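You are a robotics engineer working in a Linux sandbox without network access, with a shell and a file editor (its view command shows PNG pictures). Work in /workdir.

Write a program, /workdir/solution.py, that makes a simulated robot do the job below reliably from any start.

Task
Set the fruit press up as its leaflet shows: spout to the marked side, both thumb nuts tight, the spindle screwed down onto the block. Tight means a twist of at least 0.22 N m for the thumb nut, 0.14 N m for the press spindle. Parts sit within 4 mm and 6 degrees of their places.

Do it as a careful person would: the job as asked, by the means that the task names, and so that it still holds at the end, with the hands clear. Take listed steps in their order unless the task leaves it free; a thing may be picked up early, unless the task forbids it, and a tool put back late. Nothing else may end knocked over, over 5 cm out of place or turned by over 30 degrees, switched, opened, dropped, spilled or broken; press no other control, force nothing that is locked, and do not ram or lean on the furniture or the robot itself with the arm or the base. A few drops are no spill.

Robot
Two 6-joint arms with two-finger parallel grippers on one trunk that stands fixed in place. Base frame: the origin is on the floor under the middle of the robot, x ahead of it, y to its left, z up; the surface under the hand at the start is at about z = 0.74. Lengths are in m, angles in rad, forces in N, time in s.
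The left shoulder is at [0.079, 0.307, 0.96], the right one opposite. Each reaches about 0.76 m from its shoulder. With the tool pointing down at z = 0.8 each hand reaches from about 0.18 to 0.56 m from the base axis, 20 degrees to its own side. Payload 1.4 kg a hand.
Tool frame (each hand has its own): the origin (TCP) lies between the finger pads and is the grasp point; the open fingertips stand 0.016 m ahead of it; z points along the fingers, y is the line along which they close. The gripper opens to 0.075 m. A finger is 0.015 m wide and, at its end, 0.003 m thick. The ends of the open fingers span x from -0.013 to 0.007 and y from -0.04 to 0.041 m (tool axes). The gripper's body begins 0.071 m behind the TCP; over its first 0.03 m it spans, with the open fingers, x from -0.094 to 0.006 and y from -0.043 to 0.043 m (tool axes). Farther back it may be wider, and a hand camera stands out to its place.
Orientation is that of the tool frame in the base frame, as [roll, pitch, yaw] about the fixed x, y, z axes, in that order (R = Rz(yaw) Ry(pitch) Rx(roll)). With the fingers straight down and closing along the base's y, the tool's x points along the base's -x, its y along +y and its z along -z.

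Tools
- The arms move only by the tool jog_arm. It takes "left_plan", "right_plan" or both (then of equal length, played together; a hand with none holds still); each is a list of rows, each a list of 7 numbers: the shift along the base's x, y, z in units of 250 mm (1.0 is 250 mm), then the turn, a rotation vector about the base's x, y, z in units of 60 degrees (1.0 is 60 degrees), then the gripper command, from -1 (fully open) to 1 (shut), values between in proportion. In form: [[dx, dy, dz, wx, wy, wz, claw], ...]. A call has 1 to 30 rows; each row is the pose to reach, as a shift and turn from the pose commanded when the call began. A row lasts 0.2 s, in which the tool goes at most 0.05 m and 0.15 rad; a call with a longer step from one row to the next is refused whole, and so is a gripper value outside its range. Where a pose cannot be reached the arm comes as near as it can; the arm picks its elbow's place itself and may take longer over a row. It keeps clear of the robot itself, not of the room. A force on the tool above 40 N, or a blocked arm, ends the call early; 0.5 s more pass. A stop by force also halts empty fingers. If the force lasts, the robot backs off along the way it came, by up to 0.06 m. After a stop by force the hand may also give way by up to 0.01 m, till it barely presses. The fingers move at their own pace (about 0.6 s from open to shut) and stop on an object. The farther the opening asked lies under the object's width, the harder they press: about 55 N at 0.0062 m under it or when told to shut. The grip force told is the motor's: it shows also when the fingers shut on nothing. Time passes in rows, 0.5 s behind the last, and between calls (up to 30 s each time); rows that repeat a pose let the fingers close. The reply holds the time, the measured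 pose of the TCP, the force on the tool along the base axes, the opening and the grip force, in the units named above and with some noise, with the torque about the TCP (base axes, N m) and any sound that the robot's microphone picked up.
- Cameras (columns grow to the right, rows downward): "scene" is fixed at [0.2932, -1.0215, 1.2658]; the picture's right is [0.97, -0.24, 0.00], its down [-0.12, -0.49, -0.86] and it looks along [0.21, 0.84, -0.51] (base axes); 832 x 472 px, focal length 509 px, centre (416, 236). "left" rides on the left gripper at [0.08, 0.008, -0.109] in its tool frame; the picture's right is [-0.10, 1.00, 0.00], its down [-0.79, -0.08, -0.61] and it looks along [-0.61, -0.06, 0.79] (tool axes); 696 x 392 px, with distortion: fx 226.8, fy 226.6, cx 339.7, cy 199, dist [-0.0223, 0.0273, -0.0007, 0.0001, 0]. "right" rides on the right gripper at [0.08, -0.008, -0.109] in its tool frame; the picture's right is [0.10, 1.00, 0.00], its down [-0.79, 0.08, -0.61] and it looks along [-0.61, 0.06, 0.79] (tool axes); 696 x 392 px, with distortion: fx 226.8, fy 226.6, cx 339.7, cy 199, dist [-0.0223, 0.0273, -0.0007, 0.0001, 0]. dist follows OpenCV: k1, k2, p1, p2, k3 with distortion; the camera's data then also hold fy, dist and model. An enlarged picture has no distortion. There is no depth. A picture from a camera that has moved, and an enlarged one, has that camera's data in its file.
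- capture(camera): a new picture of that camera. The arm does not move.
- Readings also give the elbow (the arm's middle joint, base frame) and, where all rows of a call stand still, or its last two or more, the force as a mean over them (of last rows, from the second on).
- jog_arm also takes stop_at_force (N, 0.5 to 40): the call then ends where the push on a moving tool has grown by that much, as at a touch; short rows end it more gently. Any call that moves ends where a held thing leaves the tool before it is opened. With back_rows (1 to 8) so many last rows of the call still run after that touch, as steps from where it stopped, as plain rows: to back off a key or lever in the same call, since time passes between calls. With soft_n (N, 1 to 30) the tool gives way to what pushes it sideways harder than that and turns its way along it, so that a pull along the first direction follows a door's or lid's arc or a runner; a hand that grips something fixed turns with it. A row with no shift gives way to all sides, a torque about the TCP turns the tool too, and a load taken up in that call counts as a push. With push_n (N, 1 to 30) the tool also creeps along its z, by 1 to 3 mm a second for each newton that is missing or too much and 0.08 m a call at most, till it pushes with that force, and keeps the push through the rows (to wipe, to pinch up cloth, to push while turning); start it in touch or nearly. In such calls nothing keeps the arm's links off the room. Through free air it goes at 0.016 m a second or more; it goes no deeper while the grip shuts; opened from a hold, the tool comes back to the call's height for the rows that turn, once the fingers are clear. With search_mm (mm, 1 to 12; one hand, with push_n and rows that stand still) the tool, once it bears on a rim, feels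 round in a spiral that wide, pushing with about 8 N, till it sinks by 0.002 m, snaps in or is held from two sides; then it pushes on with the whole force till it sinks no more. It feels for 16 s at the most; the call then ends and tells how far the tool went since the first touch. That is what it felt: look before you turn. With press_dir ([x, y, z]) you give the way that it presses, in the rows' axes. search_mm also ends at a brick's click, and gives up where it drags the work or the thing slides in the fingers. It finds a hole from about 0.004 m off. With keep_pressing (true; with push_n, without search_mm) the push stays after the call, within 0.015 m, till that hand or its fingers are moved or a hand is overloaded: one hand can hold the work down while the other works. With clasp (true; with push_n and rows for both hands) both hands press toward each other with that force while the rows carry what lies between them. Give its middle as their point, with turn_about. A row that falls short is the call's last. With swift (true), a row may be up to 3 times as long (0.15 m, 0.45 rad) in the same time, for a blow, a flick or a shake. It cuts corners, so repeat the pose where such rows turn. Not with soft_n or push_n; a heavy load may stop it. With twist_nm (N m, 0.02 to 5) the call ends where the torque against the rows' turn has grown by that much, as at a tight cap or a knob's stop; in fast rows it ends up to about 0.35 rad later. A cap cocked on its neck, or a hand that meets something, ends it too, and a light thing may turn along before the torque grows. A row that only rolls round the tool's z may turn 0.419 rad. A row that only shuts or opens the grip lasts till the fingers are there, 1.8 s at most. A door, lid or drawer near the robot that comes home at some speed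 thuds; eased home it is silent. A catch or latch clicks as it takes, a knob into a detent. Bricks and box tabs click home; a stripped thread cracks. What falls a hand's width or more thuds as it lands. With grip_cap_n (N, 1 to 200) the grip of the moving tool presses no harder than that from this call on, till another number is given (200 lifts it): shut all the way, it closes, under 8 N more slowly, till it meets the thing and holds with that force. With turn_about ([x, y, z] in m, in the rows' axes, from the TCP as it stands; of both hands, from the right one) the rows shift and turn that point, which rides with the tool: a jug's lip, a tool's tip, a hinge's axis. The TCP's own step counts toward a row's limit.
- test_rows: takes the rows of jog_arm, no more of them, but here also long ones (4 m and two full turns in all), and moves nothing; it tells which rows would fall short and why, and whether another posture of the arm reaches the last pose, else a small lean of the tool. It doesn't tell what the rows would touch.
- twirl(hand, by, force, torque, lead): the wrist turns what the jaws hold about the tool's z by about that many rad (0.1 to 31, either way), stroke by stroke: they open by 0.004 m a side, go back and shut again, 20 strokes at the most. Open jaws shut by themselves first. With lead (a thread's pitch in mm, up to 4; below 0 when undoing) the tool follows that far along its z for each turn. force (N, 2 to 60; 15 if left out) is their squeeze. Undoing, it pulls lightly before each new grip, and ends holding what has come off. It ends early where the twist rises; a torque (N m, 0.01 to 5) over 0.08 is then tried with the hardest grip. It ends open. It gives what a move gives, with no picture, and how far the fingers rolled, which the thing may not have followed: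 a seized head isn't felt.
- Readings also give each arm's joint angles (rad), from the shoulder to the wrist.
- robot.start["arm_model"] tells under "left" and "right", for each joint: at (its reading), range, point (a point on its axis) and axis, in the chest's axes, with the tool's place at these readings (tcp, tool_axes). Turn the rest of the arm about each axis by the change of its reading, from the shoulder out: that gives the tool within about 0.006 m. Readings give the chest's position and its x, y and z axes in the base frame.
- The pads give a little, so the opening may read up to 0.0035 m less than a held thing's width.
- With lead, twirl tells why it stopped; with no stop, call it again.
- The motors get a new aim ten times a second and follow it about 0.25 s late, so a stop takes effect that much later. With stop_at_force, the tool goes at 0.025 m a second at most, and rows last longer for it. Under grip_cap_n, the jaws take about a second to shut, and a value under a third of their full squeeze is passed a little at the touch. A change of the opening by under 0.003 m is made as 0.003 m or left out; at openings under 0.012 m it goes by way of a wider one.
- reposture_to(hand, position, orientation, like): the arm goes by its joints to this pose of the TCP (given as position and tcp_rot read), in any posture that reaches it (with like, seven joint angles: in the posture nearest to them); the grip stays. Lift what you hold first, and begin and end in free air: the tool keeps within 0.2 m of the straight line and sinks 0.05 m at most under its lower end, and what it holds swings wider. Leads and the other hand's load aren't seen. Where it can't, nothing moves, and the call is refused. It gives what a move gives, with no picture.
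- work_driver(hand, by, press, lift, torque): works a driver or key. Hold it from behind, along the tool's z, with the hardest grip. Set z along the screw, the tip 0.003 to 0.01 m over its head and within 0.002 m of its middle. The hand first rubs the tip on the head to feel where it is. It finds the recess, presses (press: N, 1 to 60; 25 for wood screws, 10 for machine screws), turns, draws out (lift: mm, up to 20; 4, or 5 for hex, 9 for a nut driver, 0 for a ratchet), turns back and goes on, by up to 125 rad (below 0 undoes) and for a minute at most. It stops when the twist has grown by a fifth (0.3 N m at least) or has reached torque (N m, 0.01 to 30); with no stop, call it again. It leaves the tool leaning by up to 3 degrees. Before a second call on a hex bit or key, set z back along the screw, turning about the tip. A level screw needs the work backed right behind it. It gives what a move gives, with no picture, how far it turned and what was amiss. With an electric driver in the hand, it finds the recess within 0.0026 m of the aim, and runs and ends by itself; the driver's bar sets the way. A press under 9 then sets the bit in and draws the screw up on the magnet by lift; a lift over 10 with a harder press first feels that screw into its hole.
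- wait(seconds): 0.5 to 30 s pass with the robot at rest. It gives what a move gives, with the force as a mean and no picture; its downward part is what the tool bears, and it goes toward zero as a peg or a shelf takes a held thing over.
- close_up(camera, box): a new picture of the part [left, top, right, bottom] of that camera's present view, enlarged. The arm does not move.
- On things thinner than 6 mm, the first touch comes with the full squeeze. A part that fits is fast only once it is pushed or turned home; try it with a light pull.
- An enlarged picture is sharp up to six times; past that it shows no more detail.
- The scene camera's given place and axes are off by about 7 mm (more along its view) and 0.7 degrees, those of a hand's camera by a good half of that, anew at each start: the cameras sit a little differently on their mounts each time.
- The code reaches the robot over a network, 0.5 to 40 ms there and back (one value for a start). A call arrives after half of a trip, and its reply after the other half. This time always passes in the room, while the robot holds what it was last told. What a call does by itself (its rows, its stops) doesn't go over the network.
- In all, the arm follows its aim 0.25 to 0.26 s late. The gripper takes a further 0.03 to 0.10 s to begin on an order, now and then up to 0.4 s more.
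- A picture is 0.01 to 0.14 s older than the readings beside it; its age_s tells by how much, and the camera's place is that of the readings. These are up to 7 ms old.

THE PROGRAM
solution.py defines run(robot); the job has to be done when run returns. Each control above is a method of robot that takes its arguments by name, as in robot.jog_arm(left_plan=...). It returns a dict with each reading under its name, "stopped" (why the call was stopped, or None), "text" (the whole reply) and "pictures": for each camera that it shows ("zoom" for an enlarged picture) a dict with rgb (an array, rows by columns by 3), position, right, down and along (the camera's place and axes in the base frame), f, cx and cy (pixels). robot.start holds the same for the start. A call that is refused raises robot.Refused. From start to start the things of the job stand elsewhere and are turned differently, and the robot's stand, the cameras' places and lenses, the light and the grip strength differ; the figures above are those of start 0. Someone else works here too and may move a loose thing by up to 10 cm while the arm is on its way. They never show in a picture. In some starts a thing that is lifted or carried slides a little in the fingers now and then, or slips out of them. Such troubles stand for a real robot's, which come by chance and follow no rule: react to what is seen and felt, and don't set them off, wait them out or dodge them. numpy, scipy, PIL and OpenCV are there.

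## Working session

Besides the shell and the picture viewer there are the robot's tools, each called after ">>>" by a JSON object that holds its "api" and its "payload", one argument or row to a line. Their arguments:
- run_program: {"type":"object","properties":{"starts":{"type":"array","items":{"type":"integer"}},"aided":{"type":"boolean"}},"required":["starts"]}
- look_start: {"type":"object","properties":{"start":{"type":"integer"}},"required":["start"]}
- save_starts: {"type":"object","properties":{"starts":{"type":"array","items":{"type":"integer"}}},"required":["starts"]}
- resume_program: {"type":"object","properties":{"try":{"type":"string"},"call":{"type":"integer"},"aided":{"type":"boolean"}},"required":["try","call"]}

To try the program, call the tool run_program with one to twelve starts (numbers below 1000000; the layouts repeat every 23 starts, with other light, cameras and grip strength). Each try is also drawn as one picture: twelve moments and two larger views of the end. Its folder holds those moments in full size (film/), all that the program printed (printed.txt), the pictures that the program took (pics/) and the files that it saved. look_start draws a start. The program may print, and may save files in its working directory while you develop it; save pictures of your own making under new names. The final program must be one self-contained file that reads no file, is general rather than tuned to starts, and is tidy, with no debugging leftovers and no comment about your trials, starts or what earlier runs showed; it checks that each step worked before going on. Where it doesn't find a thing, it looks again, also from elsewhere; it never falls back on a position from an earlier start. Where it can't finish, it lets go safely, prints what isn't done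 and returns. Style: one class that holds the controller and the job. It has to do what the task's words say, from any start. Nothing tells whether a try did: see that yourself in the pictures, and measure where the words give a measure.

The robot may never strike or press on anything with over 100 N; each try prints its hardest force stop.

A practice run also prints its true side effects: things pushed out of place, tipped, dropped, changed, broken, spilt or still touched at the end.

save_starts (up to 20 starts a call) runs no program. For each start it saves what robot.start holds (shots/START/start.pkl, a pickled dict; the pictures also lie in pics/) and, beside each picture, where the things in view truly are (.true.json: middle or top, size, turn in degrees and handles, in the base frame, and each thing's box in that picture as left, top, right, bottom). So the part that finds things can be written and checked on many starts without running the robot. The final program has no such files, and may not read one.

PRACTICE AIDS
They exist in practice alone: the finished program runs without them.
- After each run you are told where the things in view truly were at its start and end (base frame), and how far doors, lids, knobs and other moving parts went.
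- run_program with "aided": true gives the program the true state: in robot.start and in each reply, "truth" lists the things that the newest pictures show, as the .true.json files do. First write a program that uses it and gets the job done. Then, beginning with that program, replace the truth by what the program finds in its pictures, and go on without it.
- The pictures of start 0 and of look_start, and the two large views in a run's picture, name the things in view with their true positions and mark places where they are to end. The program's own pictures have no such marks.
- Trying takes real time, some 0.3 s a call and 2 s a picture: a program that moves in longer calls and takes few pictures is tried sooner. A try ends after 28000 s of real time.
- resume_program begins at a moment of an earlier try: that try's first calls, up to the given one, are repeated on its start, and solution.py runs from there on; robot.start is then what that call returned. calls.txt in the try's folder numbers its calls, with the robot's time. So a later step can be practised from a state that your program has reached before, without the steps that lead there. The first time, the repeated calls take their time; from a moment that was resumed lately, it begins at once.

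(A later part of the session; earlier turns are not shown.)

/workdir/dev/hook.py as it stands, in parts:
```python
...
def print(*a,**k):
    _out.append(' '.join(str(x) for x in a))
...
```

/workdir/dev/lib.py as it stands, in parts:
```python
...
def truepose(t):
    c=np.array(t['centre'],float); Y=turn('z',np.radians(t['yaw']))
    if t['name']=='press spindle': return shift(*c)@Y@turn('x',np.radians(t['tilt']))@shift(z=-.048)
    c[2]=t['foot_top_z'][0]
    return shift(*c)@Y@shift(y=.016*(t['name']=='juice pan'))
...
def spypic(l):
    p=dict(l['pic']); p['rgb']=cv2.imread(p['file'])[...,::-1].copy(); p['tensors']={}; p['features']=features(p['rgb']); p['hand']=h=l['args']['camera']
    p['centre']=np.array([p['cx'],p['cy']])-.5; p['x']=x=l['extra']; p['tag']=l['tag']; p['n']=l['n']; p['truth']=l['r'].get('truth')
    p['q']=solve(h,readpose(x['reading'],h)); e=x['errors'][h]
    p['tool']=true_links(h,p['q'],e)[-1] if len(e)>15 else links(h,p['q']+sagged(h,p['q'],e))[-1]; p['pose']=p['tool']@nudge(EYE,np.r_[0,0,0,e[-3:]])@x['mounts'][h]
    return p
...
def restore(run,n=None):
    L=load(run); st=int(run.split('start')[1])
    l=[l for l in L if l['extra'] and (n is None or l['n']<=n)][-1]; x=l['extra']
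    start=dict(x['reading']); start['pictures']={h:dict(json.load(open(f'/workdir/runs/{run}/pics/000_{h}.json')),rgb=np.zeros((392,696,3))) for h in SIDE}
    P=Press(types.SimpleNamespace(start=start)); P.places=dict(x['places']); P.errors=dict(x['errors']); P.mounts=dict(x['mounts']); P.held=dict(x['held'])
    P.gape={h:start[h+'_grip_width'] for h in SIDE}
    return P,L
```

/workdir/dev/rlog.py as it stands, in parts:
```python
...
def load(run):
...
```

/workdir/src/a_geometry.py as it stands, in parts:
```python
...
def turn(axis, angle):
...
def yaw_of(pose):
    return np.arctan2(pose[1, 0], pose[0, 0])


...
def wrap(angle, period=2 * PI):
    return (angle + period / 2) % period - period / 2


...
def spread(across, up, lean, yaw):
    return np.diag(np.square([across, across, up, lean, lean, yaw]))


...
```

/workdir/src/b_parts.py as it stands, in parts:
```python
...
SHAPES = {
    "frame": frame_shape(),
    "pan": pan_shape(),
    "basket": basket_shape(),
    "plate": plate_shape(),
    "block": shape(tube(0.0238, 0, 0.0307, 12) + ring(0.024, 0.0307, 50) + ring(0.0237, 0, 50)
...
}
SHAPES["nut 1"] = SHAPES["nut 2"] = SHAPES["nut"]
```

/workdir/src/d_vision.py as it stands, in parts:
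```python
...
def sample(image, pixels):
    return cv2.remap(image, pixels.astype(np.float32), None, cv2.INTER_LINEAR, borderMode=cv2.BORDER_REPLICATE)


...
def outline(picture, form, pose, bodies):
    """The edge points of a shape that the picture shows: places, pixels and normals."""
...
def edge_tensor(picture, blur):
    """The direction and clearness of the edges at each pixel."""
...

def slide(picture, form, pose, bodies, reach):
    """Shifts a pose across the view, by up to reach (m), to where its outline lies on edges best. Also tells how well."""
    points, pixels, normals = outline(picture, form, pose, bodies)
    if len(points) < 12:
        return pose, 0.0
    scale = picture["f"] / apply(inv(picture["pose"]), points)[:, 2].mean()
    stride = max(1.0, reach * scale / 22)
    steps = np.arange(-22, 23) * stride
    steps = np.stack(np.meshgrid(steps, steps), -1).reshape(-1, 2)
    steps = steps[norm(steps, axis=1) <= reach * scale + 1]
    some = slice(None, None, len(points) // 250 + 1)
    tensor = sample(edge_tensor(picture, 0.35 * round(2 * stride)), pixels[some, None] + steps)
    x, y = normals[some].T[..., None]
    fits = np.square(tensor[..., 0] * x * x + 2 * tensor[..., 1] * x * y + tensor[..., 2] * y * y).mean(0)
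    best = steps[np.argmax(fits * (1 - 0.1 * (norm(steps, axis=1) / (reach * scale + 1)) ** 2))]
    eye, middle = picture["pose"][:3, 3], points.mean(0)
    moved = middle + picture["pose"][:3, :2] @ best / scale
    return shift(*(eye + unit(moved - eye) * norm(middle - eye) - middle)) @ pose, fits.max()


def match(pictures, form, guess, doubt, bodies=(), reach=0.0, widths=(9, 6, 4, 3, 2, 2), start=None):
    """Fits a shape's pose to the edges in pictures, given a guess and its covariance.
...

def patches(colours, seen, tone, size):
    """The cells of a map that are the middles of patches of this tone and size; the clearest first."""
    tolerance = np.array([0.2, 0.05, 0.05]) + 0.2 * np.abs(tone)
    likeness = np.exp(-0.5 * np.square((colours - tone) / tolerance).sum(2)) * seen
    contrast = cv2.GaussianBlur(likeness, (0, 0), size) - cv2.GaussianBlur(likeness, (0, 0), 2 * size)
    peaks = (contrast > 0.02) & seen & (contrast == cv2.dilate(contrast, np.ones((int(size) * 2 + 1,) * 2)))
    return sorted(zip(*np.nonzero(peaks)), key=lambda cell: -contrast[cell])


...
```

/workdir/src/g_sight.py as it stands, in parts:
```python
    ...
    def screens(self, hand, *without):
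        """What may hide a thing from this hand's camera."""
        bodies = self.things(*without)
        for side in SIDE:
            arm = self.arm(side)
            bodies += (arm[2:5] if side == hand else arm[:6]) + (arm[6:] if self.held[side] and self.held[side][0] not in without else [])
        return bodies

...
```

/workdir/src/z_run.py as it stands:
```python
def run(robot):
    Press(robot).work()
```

>>> {"api": "run_program", "payload": {
  "starts": [5,9,12,6],
  "aided": true
}}

```text
start 5: the program ran to its end; ended at 283 s after 242 calls; force stops 0; side effects: none; picture: runs/017_start5/film.png
truly, at the start (base frame, m): juice pan middle [0.222, 0.685, 0.751], turned 42.0 degrees; slatted press basket middle [0.743, 0.173, 0.782], turned -141.0 degrees; pressing plate middle [0.053, 0.5, 0.754], turned 89.0 degrees; packing block middle [0.152, 0.592, 0.756], turned 120.0 degrees; cross beam middle [0.603, 0.385, 0.751], turned 147.0 degrees; thumb nut middle [0.486, 0.077, 0.793], turned -70.0 degrees; thumb nut middle [0.503, 0.03, 0.793], turned -70.0 degrees; press spindle middle [0.533, 0.195, 0.748], turned -118.0 degrees; spindle rest middle [0.504, 0.025, 0.761], turned -70.0 degrees; press frame middle [0.385, 0.385, 0.833], turned -45.0 degrees
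truly, at the end (base frame, m): juice pan middle [0.375, 0.373, 0.777], turned -45.0 degrees; slatted press basket middle [0.743, 0.173, 0.782], turned -141.0 degrees; pressing plate middle [0.053, 0.5, 0.754], turned 89.0 degrees; packing block middle [0.152, 0.592, 0.756], turned 120.0 degrees; cross beam middle [0.603, 0.385, 0.751], turned 147.0 degrees; thumb nut middle [0.486, 0.077, 0.793], turned -70.0 degrees; thumb nut middle [0.503, 0.03, 0.793], turned -70.0 degrees; press spindle middle [0.533, 0.195, 0.748], turned -118.0 degrees; press frame middle [0.385, 0.385, 0.833], turned -45.0 degrees; press leaflet middle [0.579, 0.638, 0.873], turned -43.0 degrees
e 1643, in work
    self.install(name)
    ~~~~~~~~~~~~^^^^^^
  File "solution.py", line 1737, in install
    print('INSTALL',n); inst(n); flush()
                        ~~~~^^^
  File "solution.py", line 1748, in _i
    if n=='basket': raise Stop()
                    ^^^^^^^^^^^^
<run_path>.Stop

real 416 sim 283.3 calls 242 in calls 338

start 9: the program ran to its end; ended at 256 s after 200 calls; force stops 0; side effects: none; picture: runs/017_start9/film.png
truly, at the start (base frame, m): juice pan middle [0.295, 0.127, 0.751], turned -79.0 degrees; slatted press basket middle [0.25, -0.23, 0.782], turned -106.0 degrees; pressing plate middle [0.53, 0.309, 0.754], turned 117.0 degrees; packing block middle [0.447, 0.06, 0.756], turned 72.0 degrees; cross beam middle [0.564, -0.457, 0.751], turned -55.0 degrees; thumb nut middle [0.374, -0.361, 0.793], turned -60.0 degrees; thumb nut middle [0.399, -0.404, 0.793], turned -60.0 degrees; press spindle middle [0.543, -0.681, 0.748], turned 115.0 degrees; spindle rest middle [0.402, -0.409, 0.761], turned -60.0 degrees; press frame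 middle [0.495, -0.15, 0.833], turned -90.0 degrees
truly, at the end (base frame, m): juice pan middle [0.48, -0.157, 0.782], turned -63.0 degrees; slatted press basket middle [0.277, -0.301, 0.782], turned -106.0 degrees; pressing plate middle [0.53, 0.309, 0.754], turned 117.0 degrees; packing block middle [0.447, 0.06, 0.756], turned 72.0 degrees; cross beam middle [0.564, -0.457, 0.751], turned -55.0 degrees; thumb nut middle [0.374, -0.361, 0.793], turned -60.0 degrees; thumb nut middle [0.399, -0.404, 0.793], turned -60.0 degrees; spindle rest middle [0.402, -0.409, 0.761], turned -60.0 degrees; press frame middle [0.495, -0.15, 0.833], turned -90.0 degrees
e 1643, in work
    self.install(name)
    ~~~~~~~~~~~~^^^^^^
  File "solution.py", line 1737, in install
    print('INSTALL',n); inst(n); flush()
                        ~~~~^^^
  File "solution.py", line 1748, in _i
    if n=='basket': raise Stop()
                    ^^^^^^^^^^^^
<run_path>.Stop

real 357 sim 256.2 calls 200 in calls 293

start 12: the program ran to its end; ended at 306 s after 276 calls; force stops 0; side effects: none; picture: runs/017_start12/film.png
truly, at the start (base frame, m): juice pan middle [0.493, -0.011, 0.751], turned 94.0 degrees; slatted press basket middle [0.319, -0.383, 0.782], turned -12.0 degrees; pressing plate middle [0.334, 0.12, 0.754], turned 88.0 degrees; packing block middle [0.311, -0.024, 0.756], turned 129.0 degrees; cross beam middle [0.632, -0.149, 0.751], turned 97.0 degrees; thumb nut middle [0.483, -0.47, 0.793], turned -107.0 degrees; thumb nut middle [0.468, -0.518, 0.793], turned -107.0 degrees; press spindle middle [0.555, -0.73, 0.748], turned -166.0 degrees; press frame middle [0.495, -0.25, 0.833], turned -90.0 degrees; spindle rest middle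 [0.467, -0.523, 0.761], turned -107.0 degrees
truly, at the end (base frame, m): juice pan middle [0.499, -0.235, 0.777], turned 162.0 degrees; slatted press basket middle [0.319, -0.383, 0.782], turned -12.0 degrees; pressing plate middle [0.334, 0.12, 0.754], turned 88.0 degrees; packing block middle [0.311, -0.024, 0.756], turned 129.0 degrees; cross beam middle [0.632, -0.149, 0.751], turned 97.0 degrees; thumb nut middle [0.483, -0.47, 0.793], turned -107.0 degrees; thumb nut middle [0.468, -0.518, 0.793], turned -107.0 degrees; press spindle middle [0.555, -0.73, 0.748], turned -166.0 degrees; clay seedling pot middle [0.05, 0.605, 0.964], turned 0.0 degrees; press frame middle [0.495, -0.25, 0.833], turned -90.0 degrees
Trying again: the pan is not where it was
Trying again: stopped in row 1 (right hand): the arm was blocked; the commanded pose is now the measured one
Trying again: the pan is not in its seat
e 1643, in work
    self.install(name)
    ~~~~~~~~~~~~^^^^^^
  File "solution.py", line 1737, in install
    print('INSTALL',n); inst(n); flush()
                        ~~~~^^^
  File "solution.py", line 1748, in _i
    if n=='basket': raise Stop()
                    ^^^^^^^^^^^^
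<run_path>.Stop

real 470 sim 306.2 calls 276 in calls 391

start 6: the program ran to its end; ended at 310 s after 323 calls; force stops 0; side effects: none; picture: runs/017_start6/film.png
truly, at the start (base frame, m): juice pan middle [0.504, 0.068, 0.751], turned -95.0 degrees; slatted press basket middle [0.252, -0.273, 0.782], turned -149.0 degrees; pressing plate middle [0.318, 0.24, 0.754], turned 2.0 degrees; packing block middle [0.475, 0.192, 0.756], turned 83.0 degrees; cross beam middle [0.53, -0.468, 0.751], turned 92.0 degrees; thumb nut middle [0.461, -0.357, 0.793], turned -89.0 degrees; thumb nut middle [0.462, -0.407, 0.793], turned -89.0 degrees; press spindle middle [0.758, -0.42, 0.748], turned -47.0 degrees; spindle rest middle [0.462, -0.412, 0.761], turned -89.0 degrees; press frame middle [0.495, -0.15, 0.833], turned -90.0 degrees
truly, at the end (base frame, m): juice pan middle [0.48, -0.149, 0.777], turned -90.0 degrees; slatted press basket middle [0.252, -0.273, 0.782], turned -149.0 degrees; pressing plate middle [0.318, 0.24, 0.754], turned 2.0 degrees; packing block middle [0.475, 0.192, 0.756], turned 83.0 degrees; cross beam middle [0.53, -0.468, 0.751], turned 92.0 degrees; thumb nut middle [0.461, -0.357, 0.793], turned -89.0 degrees; thumb nut middle [0.462, -0.407, 0.793], turned -89.0 degrees; press spindle middle [0.758, -0.42, 0.748], turned -47.0 degrees; spindle rest middle [0.462, -0.412, 0.761], turned -89.0 degrees
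e 1643, in work
    self.install(name)
    ~~~~~~~~~~~~^^^^^^
  File "solution.py", line 1737, in install
    print('INSTALL',n); inst(n); flush()
                        ~~~~^^^
  File "solution.py", line 1748, in _i
    if n=='basket': raise Stop()
                    ^^^^^^^^^^^^
<run_path>.Stop

real 477 sim 309.7 calls 323 in calls 403
```

```bash
cd /workdir/runs; cut -c1-170 017_start9/dev.txt | grep -v "scan .* 0\.[0-4]" | grep -v bearing | head -90
```

```text
[14 29s] sight left 0.7311 [3.2, -4.9, 0.1, -0.1, -0.3, 0.6]
[16 33s] sight left 0.748 [1.4, -2.4, 2.1, -0.4, -0.5, 0.2]
[18 39s] sight left 0.7147 [7.6, -1.9, 1.4, -0.0, -0.1, 0.5]
[20 42s] sight left 0.7227 [5.0, 0.7, 1.6, 0.1, 0.3, 0.6]
[22 46s] sight left 0.7865 [-0.7, -0.1, -0.1, -0.1, -0.4, 0.2]
[25 53s] sight right 0.7838 [2.2, -0.7, 1.7, -0.2, 0.2, -0.3]
[27 58s] sight right 0.829 [-1.1, -4.2, 2.4, -0.0, 0.5, -0.0]
[29 63s] sight right 0.7739 [0.8, 2.9, 1.6, 0.2, -0.1, -0.1]
[31 66s] sight right 0.774 [-0.4, 1.7, 0.7, 0.3, -0.0, 0.1]
[33 68s] sight right 0.7498 [-0.6, 0.8, 0.3, 0.1, -0.1, 0.1]
[34 72s] letters [0.75 0.93]
[37 74s] scan left leaflet 0.67 0.58 [ 0.6966 -0.1183  0.7443] 
[78 94s] look right basket 0.73 [5.0, 2.0, -0.2, 0.2, -0.0, -0.1] vs true [0.0, 0.8, 0.4, 0.1, 0.2, -30.7]
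[81 99s] look left pan 0.55 [-0.5, 1.3, 1.0, -0.1, 0.2, -2.9] vs true [-2.1, 0.3, 2.0, -0.1, 0.1, -30.2]
[84 106s] look right beam 0.91 [-1.4, 6.3, 3.0, -0.1, -0.2, -0.3] vs true [0.5, -2.0, -0.3, -0.3, 0.2, -0.1]
[87 112s] look left plate 0.64 [-1.7, 2.9, 0.2, 0.1, -0.1, 0.0] vs true [-2.2, 3.3, 0.5, 0.3, 0.3, -177.6]
[89 115s] look left block 0.84 [0.6, -0.7, -2.2, -0.1, 0.1, -0.1] vs true [-2.2, 0.6, -0.0, 0.4, -0.1, -155.2]
[92 121s] look right rest 0.76 [1.0, -1.7, 1.0, -0.2, 0.1, -0.6] vs true [-0.1, -0.9, 0.6, -0.3, -0.1, -0.1]
[94 123s] look right nut 1 0.89 [2.1, -0.3, 1.0, -0.1, -0.1, -0.1] vs true [0.6, 0.1, 1.2, 0.1, -0.2, -89.7]
[96 124s] look right nut 2 0.88 [1.8, -0.2, 0.9, -0.1, -0.1, -0.1] vs true [1.0, -0.0, 0.6, 0.1, -0.3, -89.6]
[98 127s] look right spindle 0.67 [0.7, -3.6, 0.9, -0.8, 0.4, -0.9] vs true [-0.5, -3.5, 0.5, 1.1, 0.4, 0.3]
INSTALL pan
[98 127s] plan pan right cost 2.14 final tilt 30 heading 71 at [0.     0.0645 0.0145]
[100 135s] look right pan 0.63 [2.9, -0.9, -1.1, 0.2, 0.3, -1.1] vs true [0.8, -0.6, 0.9, 0.0, 0.4, -31.3]
[102 137s] look right pan 0.63 [0.2, 0.3, -0.5, -0.0, 0.0, -2.0] vs true [1.0, -0.3, 0.5, 0.0, 0.4, -33.3]
[109 143s] took right pan 0.0021
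[112 146s] hold right pan 0.65 [-2.6, -4.9, 0.5, 0.3, 0.3, 2.3] 
[112 146s] plan pan right cost 1.55 final tilt 29 heading 88 at 
[119 161s] hold right pan 0.69 [0.2, -0.4, -0.0, -0.1, -0.2, 1.8] 
[122 165s] gauge right pan 0.72 [-2.2, 0.6, -0.6, -0.0, 0.1, 1.6] vs true [0.3, -2.4, -0.1, -0.3, 0.4, -32.6]
[124 165s] gauge left pan 0.48 [-2.4, 2.8, 0.9, -0.5, 0.2, 4.8] vs true [0.1, -0.2, 1.4, -0.8, 0.4, -29.3]
[124 165s] miss pan [3.9, -1.0, -10.9, 0.5, -0.8, -5.8] F [-4.6, -1.5, -1.9] vs true [0.1, -2.4, -0.1, -0.8, 0.6, -30.2]
[131 171s] gauge right pan 0.78 [0.7, 0.2, 0.3, 0.2, -0.4, -1.0] vs true [0.4, -1.3, 0.3, 0.2, -0.4, -31.1]
[133 171s] gauge left pan 0.49 [0.3, 1.7, 1.5, -0.2, -0.6, 4.3] vs true [-0.0, 0.2, 1.5, -0.2, -0.7, -25.7]
[133 171s] miss pan [-1.0, 0.2, -2.3, 0.1, 0.4, -3.7] F [-5.9, -1.0, -1.5] vs true [0.1, -1.2, 0.3, -0.0, -0.4, -26.3]
[134 173s] miss pan [1.4, 0.4, -8.7, -0.1, -0.4, -0.5] F [3.9, 0.5, -2.1] vs true [0.4, -1.6, 0.7, 0.0, 0.4, -26.5]
[135 174s] miss pan [0.5, 0.2, -9.3, -0.1, -0.3, 0.0] F [-0.5, -0.2, -2.3] vs true [0.2, -1.5, 0.3, -0.0, 0.3, -27.0]
[136 175s] miss pan [-1.1, -0.3, -8.2, -0.1, 0.3, 0.5] F [4.3, 1.0, -1.9] vs true [0.7, -0.7, 0.2, 0.2, -0.3, -26.5]
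[137 176s] caught 0.0066 0.0087
[140 179s] caught 0.0061 0.0096
[141 179s] caught 0.0058 0.01
[144 182s] caught 0.005 0.0125
[149 185s] miss pan [1.1, 1.2, -3.3, 0.1, -0.5, -0.0] F [1.4, 0.3, 2.3] vs true [0.6, -1.4, -2.7, -0.2, 0.5, -27.0]
[150 186s] miss pan [0.8, 0.9, -1.9, -0.0, -0.1, 0.0] F [2.3, -0.1, 3.9] vs true [0.9, -1.2, -4.1, 0.0, 0.1, -27.0]
[155 191s] gauge right pan 0.5 [-0.4, 1.1, -3.0, 0.4, 1.0, 4.5] vs true [-0.8, 0.6, -2.5, 0.3, 1.5, -22.6]
[157 191s] gauge left pan 0.47 [-0.5, 1.5, 0.3, -1.6, 2.6, 1.2] vs true [-1.0, 1.0, 0.8, -1.9, 2.6, -25.9]
[157 191s] seated pan ([-0.9, -0.9, 3.2, -0.2, 1.3, 3.2], 'vs true [-0.2, -1.1, -1.8, -0.5, 1.3, -23.8]', 'z', 0.0292)
[161 203s] review left plate 0.6076
[162 203s] review left block 0.8397
[163 203s] review left beam 0.7868
[165 205s] review right nut 1 0.8976
[166 205s] review right nut 2 0.898
[167 205s] review right spindle 0.7222
[168 205s] review right rest 0.7586
[170 207s] review left basket 0.2627
[174 214s] look right basket 0.24 [-13.3, -0.8, -0.1, 0.0, 0.1, 0.0] vs true [-40.3, 71.1, 0.4, 0.1, 0.3, -30.7]
[176 219s] look right basket 0.25 [16.4, -35.1, 0.6, 0.0, -0.1, -0.0] vs true [-10.8, 36.7, 1.1, 0.1, 0.2, -30.7]
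[179 227s] look left basket 0.26 [3.2, 3.2, -0.6, 0.2, 0.1, -0.1] vs true [-23.7, 75.0, -0.2, 0.2, 0.3, -30.7]
[200 256s] look right basket 0.76 [5.5, -0.2, 0.5, 0.1, -0.3, -0.1] vs true [0.1, -0.4, 0.8, 0.2, -0.0, -36.0]
INSTALL basket
Traceback (most recent call last):
  File "solution.py", line 1739, in run
    try: p.work()
         ~~~~~~^^
  File "solution.py", line 1643, in work
    self.install(name)
    ~~~~~~~~~~~~^^^^^^
  File "solution.py", line 1737, in install
    print('INSTALL',n); inst(n); flush()
                        ~~~~^^^
  File "solution.py", line 1748, in _i
    if n=='basket': raise Stop()
                    ^^^^^^^^^^^^
<run_path>.Stop

real 357 sim 256.2 calls 200 in calls 293
```

```bash
cd /workdir/dev; cat > moved.py <<'P'
import pickle,numpy as np,sys
for r in sys.argv[1:]:
    L=pickle.load(open(f'../runs/{r}/log.pkl','rb')); last={}; t=0; held=set(); pos={}
    for l in L:
        x=l['r']; t=x.get('time_s',t)
        if 'left_position' in x: pos[l['n']]=(x['left_position'],x['right_position'])
        if l['extra']: held|={v[0].split()[0] for v in l['extra']['held'].values() if v}
        for th in x.get('truth') or []:
            n=th['name']
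            if l['name']!='close_up' or 'nut' in n or 'pot' in n or any(h in n for h in held if not(h=='spindle' and 'rest' in n)): continue
            c=np.array(th['centre'])
            if n in last and abs(c-last[n][2]).max()>.004:
                d=[(k,round(min(np.linalg.norm(np.array(p)-last[n][2]) for p in v),2)) for k,v in pos.items() if last[n][0]-2<=k<=l['n']]
                print(r,n,last[n][:2],'->',l['n'],t,(c-last[n][2]).round(3),'dist',[(k,float(x)) for k,x in d][:14])
            last[n]=(l['n'],t,c)
P
python moved.py 017_start9 017_start12 017_start6 017_start5 | cut -c1-400; cut -c1-170 ../runs/017_start12/dev.txt | grep -v "scan .* 0\.[0-4]" | grep -v "bearing\|sight\|review" | grep -i "pan\|stopp\|Try\|text" | head -50
```

```text
017_start9 slatted press basket (78, 93.9) -> 81 99.4 [ 0.027 -0.071  0.   ] dist [(76, 0.33), (77, 0.11), (79, 0.26), (80, 0.26)]
017_start12 juice pan (129, 137.3) -> 131 145.6 [0.055 0.059 0.   ] dist [(128, 0.51), (130, 0.11)]
[113 113s] look right pan 0.81 [0.8, -2.1, -1.6, 0.1, 0.1, -0.1] vs true [-0.3, -0.5, -1.3, 0.2, -0.1, 0.1]
INSTALL pan
[129 137s] plan pan right cost 2.39 final tilt 20 heading -266 at [0.     0.0645 0.0145]
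[131 146s] look right pan 0.18 [13.3, 22.0, 1.7, 0.0, 0.0, 2.7] vs true [-42.0, -37.5, 0.4, 0.2, -0.1, 2.8]
Trying again: the pan is not where it was
[136 152s] look right pan 0.18 [-23.2, -16.9, -1.2, 0.0, 0.0, 4.2] vs true [-78.5, -76.4, -2.5, 0.2, -0.0, 4.3]
[138 157s] look right pan 0.23 [-18.2, 1.2, -1.1, 0.0, 0.0, -1.0] vs true [-73.5, -58.3, -2.4, 0.2, -0.1, -0.9]
[141 165s] look left pan 0.18 [-16.2, -24.6, 1.6, -0.0, 0.0, 2.6] vs true [-71.5, -84.2, 0.3, 0.2, -0.1, 2.7]
[148 181s] look left pan 0.55 [-2.7, 1.4, 1.2, -0.2, 0.1, 3.0] vs true [-1.6, -0.4, 0.6, 0.3, 0.1, 104.2]
[148 181s] plan pan right cost 2.2 final tilt 30 heading 18 at [0.     0.0645 0.0145]
[151 191s] look right pan 0.63 [3.3, -2.3, -2.7, -0.0, -0.1, -1.0] vs true [1.7, -2.7, -2.1, 0.2, 0.0, 103.2]
[153 193s] look right pan 0.65 [0.7, -1.0, 0.0, -0.0, -0.1, -5.5] vs true [2.5, -3.7, -2.1, 0.0, -0.0, 97.7]
[160 199s] took right pan 0.002
[165 204s] hold right pan 0.62 [-0.2, -0.5, 0.4, 0.1, 0.1, 2.5] 
[165 204s] plan pan right cost 2.67 final tilt 30 heading 87 at 
[176 227s] hold right pan 0.59 [0.2, 0.4, 0.3, 0.2, 0.1, 0.0] 
[179 231s] gauge right pan 0.61 [0.1, 1.1, -1.7, 0.0, -0.1, -0.1] vs true [-0.2, -0.5, -1.2, -0.9, -0.4, 101.0]
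[181 231s] gauge left pan 0.5 [-0.2, 0.7, -0.3, -0.0, -0.4, -3.2] vs true [-0.5, -0.9, 0.2, -1.2, -0.5, 97.9]
[181 231s] miss pan [-5.3, -0.1, -7.5, 0.4, 1.3, 2.2] F [5.9, -0.5, -2.9] vs true [0.4, -1.2, -0.5, -1.4, -0.7, 98.8]
[188 238s] gauge right pan 0.58 [0.4, 1.9, 2.1, 0.7, 1.4, 0.8] vs true [-0.7, 0.9, -0.8, 0.9, -0.0, 100.7]
[190 238s] gauge left pan 0.53 [0.3, 0.9, 3.5, 0.4, 0.7, 0.7] vs true [-0.8, -0.2, 0.7, 0.1, -0.3, 100.6]
[190 238s] miss pan [-6.1, 0.2, -0.9, -0.3, -0.2, -0.6] F [1.7, -1.6, -0.4] vs true [-0.1, -0.4, -0.1, 0.4, -0.2, 100.6]
[197 244s] gauge right pan 0.58 [0.2, 2.4, 0.8, 0.7, 1.3, 0.6] vs true [-0.0, 1.5, 0.1, 0.9, -0.1, 102.6]
[199 244s] gauge left pan 0.54 [-0.2, 0.8, 2.3, 0.4, 0.5, -0.4] vs true [-0.4, -0.1, 1.6, -0.1, -0.5, 101.5]
[199 244s] miss pan [-4.4, 0.1, -0.6, -0.3, 0.1, 0.1] F [9.2, -2.4, 0.5] vs true [0.8, -0.4, 0.6, 0.1, -0.4, 101.9]
  [202] stopped: stopped in row 1 (right hand): the arm was blocked; the commanded pose is now the measured one
Trying again: stopped in row 1 (right hand): the arm was blocked; the commanded pose is now the measured one
[203 247s] hold right pan 0.56 [-2.3, -1.4, -2.8, 0.7, -1.2, 1.5] 
[203 247s] plan pan right cost 1.71 final tilt 28 heading 88 at 
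[210 255s] hold right pan 0.58 [-0.0, 0.3, -0.3, -0.3, 0.1, -1.3] 
[213 257s] gauge right pan 0.57 [0.7, -0.4, -0.6, -0.0, -0.1, 0.1] vs true [0.5, -0.6, 0.1, -0.9, 0.0, 100.5]
[215 257s] gauge left pan 0.52 [-0.4, -0.4, 0.2, -0.5, -0.4, 2.1] vs true [-0.6, -0.6, 0.9, -1.6, 0.2, 102.6]
[215 257s] miss pan [-3.9, 1.7, -11.0, 0.8, 0.6, 0.0] F [5.7, -2.7, -2.4] vs true [0.3, -1.0, 0.0, -1.2, 0.3, 102.0]
[222 263s] gauge right pan 0.58 [0.6, 1.6, 0.3, 0.7, 0.9, 0.5] vs true [-0.0, 0.4, -2.0, 1.2, -0.8, 102.3]
[224 263s] gauge left pan 0.54 [-0.1, 1.6, 2.5, 0.4, 0.4, 1.3] vs true [-0.7, 0.4, 0.2, 0.5, -0.9, 103.1]
[224 263s] miss pan [-3.9, -3.2, -1.1, -1.0, -0.1, -0.9] F [9.2, -1.4, -0.9] vs true [0.2, -0.2, -0.9, 0.8, -0.8, 102.9]
[231 268s] gauge right pan 0.59 [0.5, 4.3, 1.3, 0.4, -0.0, 0.7] vs true [0.6, 1.3, 1.3, -0.4, -0.1, 104.9]
[233 268s] gauge left pan 0.55 [-0.1, 2.3, 1.0, -0.1, -0.6, 0.9] vs true [-0.0, -0.8, 1.0, -1.3, -0.2, 105.2]
[233 268s] miss pan [-2.2, -1.6, -0.3, 0.4, 0.8, -1.1] F [4.6, 0.4, -1.5] vs true [1.1, -0.8, 0.3, -1.1, -0.2, 105.1]
[240 272s] gauge right pan 0.64 [0.0, -0.4, -0.0, 0.4, 0.2, 0.3] vs true [1.0, -0.1, -0.4, 0.8, -0.1, 105.1]
[242 272s] gauge left pan 0.53 [-0.7, -0.7, 0.9, -0.1, -0.4, -0.3] vs true [0.2, -0.4, 0.5, -0.1, -0.1, 104.4]
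[242 272s] miss pan [1.0, 2.2, 0.3, -0.2, -0.1, 0.6] F [-0.3, 0.2, -1.0] vs true [1.1, -0.8, -0.3, 0.2, -0.1, 104.4]
[248 277s] miss pan [-1.1, 1.0, -13.5, 0.0, 0.1, -0.3] F [3.3, -3.4, -0.8] vs true [0.9, 0.5, -0.5, -0.1, -0.0, 104.3]
[249 278s] miss pan [-1.1, 0.5, -9.8, -0.2, 0.2, -0.1] F [8.7, -1.9, 0.7] vs true [0.9, -0.0, -0.2, -0.1, -0.3, 104.1]
[250 279s] miss pan [-0.4, -0.7, -6.2, -0.3, 0.0, 0.3] F [1.8, -2.3, -1.1] vs true [0.3, 1.2, -0.8, 0.2, -0.3, 103.7]
[251 281s] miss pan [-1.1, -0.7, -0.2, -0.3, 0.2, 0.0] F [8.6, -3.4, 1.6] vs true [0.9, 0.2, -0.8, -0.0, -0.4, 104.0]
[252 282s] miss pan [-0.7, -0.8, 0.7, -0.2, 0.0, 0.0] F [2.1, -3.5, 1.9] vs true [0.6, 0.3, -1.7, 0.1, -0.2, 104.0]
[257 286s] gauge right pan 0.33 [8.2, -6.9, -7.6, 0.4, -0.9, 2.3] vs true [13.6, -2.5, -23.4, -0.7, -1.3, 113.1]
[259 286s] gauge left pan 0.36 [-3.3, -3.8, 3.1, 2.5, -3.5, -3.7] vs true [2.1, 0.6, -12.7, -1.8, -4.9, 107.0]
[259 286s] seated pan None
```

```bash
cd /workdir; python - <<'P'
def sub(f,a,b,c=1):
    s=open(f).read(); assert a in s,(f,a); open(f,'w').write(s.replace(a,b) if c==0 else s.replace(a,b,c))
f='src/d_vision.py'
sub(f,'''def slide(''','''def edge_fits(picture, blur, pixels, normals):
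    """How well rows of pixels lie on edges with each row's normal (0 to 1)."""
    tensor = sample(edge_tensor(picture, blur), pixels)
    x, y = normals.T[..., None]
    return np.square(tensor[..., 0] * x * x + 2 * tensor[..., 1] * x * y + tensor[..., 2] * y * y)


def slide(''')
sub(f,'''    tensor = sample(edge_tensor(picture, 0.35 * round(2 * stride)), pixels[some, None] + steps)
    x, y = normals[some].T[..., None]
    fits = np.square(tensor[..., 0] * x * x + 2 * tensor[..., 1] * x * y + tensor[..., 2] * y * y).mean(0)
''','''    fits = edge_fits(picture, 0.35 * round(2 * stride), pixels[some, None] + steps, normals[some]).mean(0)
''')
sub(f,'''def patches(''','''def spout_turns(picture, pan, bodies):
    """For turns of the pan about its axis, how much the picture speaks for the spout being there."""
    turns, evidence = turn("z", np.radians(np.arange(0, 360, 2))), []
    for pose in pan @ turns:
        _, pixels, normals = outline(picture, SHAPES["spout"], pose, bodies)
        evidence.append((edge_fits(picture, 1.4, pixels[:, None], normals) - 0.3).sum() if len(pixels) else 0)
    return turns, np.array(evidence)


def patches(''')
f='src/b_parts.py'
sub(f,'''SHAPES["nut 1"] =''','''SPOUT = SHAPES["pan"]["points"][:, 1] < -0.067
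SHAPES["spout"] = dict(SHAPES["pan"], points=SHAPES["pan"]["points"][SPOUT], tangents=SHAPES["pan"]["tangents"][SPOUT],
                       solids=[solid[:6] + (0,) if solid[0] == "tube" else solid for solid in SHAPES["pan"]["solids"]])
SHAPES["nut 1"] =''')
P
cat > dev/c7.py <<'P'
from lib import *
for run in sys.argv[1:]:
    L=load(run); P,_=restore(run); out=[]; F=None
    for l in L:
        for t in l['r'].get('truth') or []:
            if t['name']=='press frame': F=truepose(t)
        if l.get('fit') and l['fit'][0]=='pan' and l['fit'][3]>.45 and l['tag']!='bearing':
            pic=spypic(l); x=l['extra']; P.places=dict(x['places']); P.errors=x['errors']; P.mounts=x['mounts']; P.held=x['held']; P.reading=x['reading']
            B=P.screens(pic['hand'],'pan'); pose,_,sc=match([pic],SHAPES['pan'],l['fit'][2],spread(.004,.004,.02,.05),B,.006)
            T=[truepose(t) for t in l['r']['truth'] if t['name']=='juice pan']
            if not T: continue
            T=P.places['frame']@inv(F)@T[0]; t0=time.time(); turns,ev=spout_turns(pic,pose,B)
            e=np.degrees(wrap(np.array([yaw_of(pose@t) for t in turns])-yaw_of(T))); near=abs(e)<6
            out.append(f"{l['tag'][0]}{l['n']}:{ev[near].max():.0f}/{ev[~near].max():.0f}"+('' if near[ev.argmax()] else f'!{e[ev.argmax()]:.0f}'))
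    print(run,*out,round(time.time()-t0,1))
P
cd dev; (OMP_NUM_THREADS=1 python c7.py 017_start9 017_start12 017_start5 015_start0 >/tmp/a.txt 2>&1 & OMP_NUM_THREADS=1 python c7.py 017_start6 015_start3 015_start6 015_start7 015_start17 > /tmp/b.txt 2>&1; wait); cat /tmp/a.txt /tmp/b.txt
```

```text
017_start9 s41:24/19 s67:0/0!35 l81:31/20 l100:38/17 l102:39/17 h112:31/12 h119:0/3!-145 g122:0/4!-128 g124:26/18 g131:12/9 g133:28/18 g155:32/22 g157:29/18 0.3
017_start12 s41:22/3 l113:27/5 s145:24/4 l148:14/3 l151:7/-4 l153:0/0!10 h165:12/6 h176:5/5!13 g179:7/8!15 g181:15/7 g188:3/2 g190:16/7 g197:1/3!17 g199:14/8 h203:8/6 h210:3/3!-42 g213:3/2 g215:15/6 g222:4/4!70 g224:13/9 g231:3/3 g233:15/7 g240:3/3!72 g242:18/7 l265:22/10 0.3
017_start5 s107:30/4 l149:33/6 l183:26/2 l185:25/2 h193:28/16 h198:12/3 g201:12/4 g203:40/4 g210:13/8 g212:40/6 g222:0/0!94 g224:33/3 0.3
015_start0 0.3
017_start6 s42:33/13 l169:14/10 l260:36/-0 l262:29/15 h272:31/15 h284:38/18 g287:39/18 g289:30/18 g296:40/17 g298:25/16 g308:43/13 g310:16/8 0.3
015_start3 l30:31/3 l32:33/0 h42:35/8 h52:32/13 g55:34/12 g57:39/16 g64:35/12 g66:39/14 g73:34/11 g75:40/17 g82:31/9 g84:38/17 g94:38/6 g96:41/18 0.3
015_start6 l36:35/3 l38:29/8 h48:30/13 h56:38/19 g59:39/19 g61:29/16 g68:40/18 g70:27/13 g77:41/17 g79:27/17 g89:42/13 g91:30/16 0.4
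015_start7 l36:32/10 l38:33/9 h48:34/8 h50:31/5 l56:30/6 l58:39/11 l60:38/17 h69:24/16 h78:43/25 g81:42/25 g83:42/15 g90:41/29 g92:39/13 g102:45/8 g104:35/12 0.3
015_start17 l30:38/3 l32:35/8 h42:34/22 h49:41/15 g52:41/15 g54:42/16 g61:41/22 g63:42/9 g73:45/10 g75:43/6 0.3
```

```bash
cd /workdir; ls src dev runs; wc -l src/*; cat dev/build.sh
```

```text
dev:
am.py
am2.py
am3.py
am4.py
build.sh
c1.py
c2.py
c3.py
c4.py
c5.py
c6.py
c7.py
devp.py
e1.py
e10.py
e11.py
e2.py
e3.py
e4.py
e5.py
e6.py
e7.py
e8.py
e9.py
fake.py
gb.py
gb0.pkl
gb1.pkl
gb2.py
hook.py
kin.py
lib.py
mont.py
moved.py
par.sh
rlog.py
shapes0.py
shapes1.py
t1.py
t10.py
t11.py
t12.py
t13.py
t14.py
t15.py
t2.py
t3.py
t4.py
t5.py
t6.py
t7.py
t8.py
t9.py
tfind.py
truth.json
vis.py
xlib.py

runs:
002_start0
003_start0
004_start0
005_start0
006_start1
007_start1
007_start2
007_start3
007_start4
008_start2
009_start2
010_start2
011_start2
012_start2
013_start2
014_start0
014_start1
015_start0
015_start17
015_start3
015_start6
015_start7
015_start9
016_start0
016_start1
016_start10
016_start12
016_start14
016_start16
016_start17
016_start19
016_start3
016_start5
016_start8
016_start9
017_start12
017_start5
017_start6
017_start9

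src:
a_geometry.py
b_parts.py
c_arm.py
d_vision.py
e_grips.py
f_hands.py
g_sight.py
h_find.py
i_move.py
k_screw.py
m_job.py
z_run.py
  217 src/a_geometry.py
   81 src/b_parts.py
  140 src/c_arm.py
  203 src/d_vision.py
   82 src/e_grips.py
  208 src/f_hands.py
  163 src/g_sight.py
  159 src/h_find.py
  272 src/i_move.py
  102 src/k_screw.py
   26 src/m_job.py
    2 src/z_run.py
 1655 total
#!/bin/bash
# build.sh [experiment]
cd /workdir; python - "$@" <<'P'
import glob,sys,os
out=''
for f in sorted(glob.glob('src/*.py')):
    s=open(f).read().rstrip('\n')+'\n'
    if len(sys.argv)>1 and f.endswith('z_run.py'): continue
    out+=('' if not out else '\n' if s.startswith('    ') else '\n\n')+s
if len(sys.argv)==1:
    import re
    out=re.sub(r'\n    def note\(self, \*items\):\n        pass\n','',out); out=re.sub(r'(?m)^ +self\.note\(.*\n','',out)
if len(sys.argv)>1:
    out+=open('dev/hook.py').read()
    out+='SNAP=%r\n'%(open(os.environ['SNAP'],'rb').read() if os.environ.get('SNAP') else None)
    for a in sys.argv[1:]: out+=open(f'dev/{a}.py').read()
open('solution.py','w').write(out); compile(out,'s','exec'); print(out.count('\n'),'lines')
P
```

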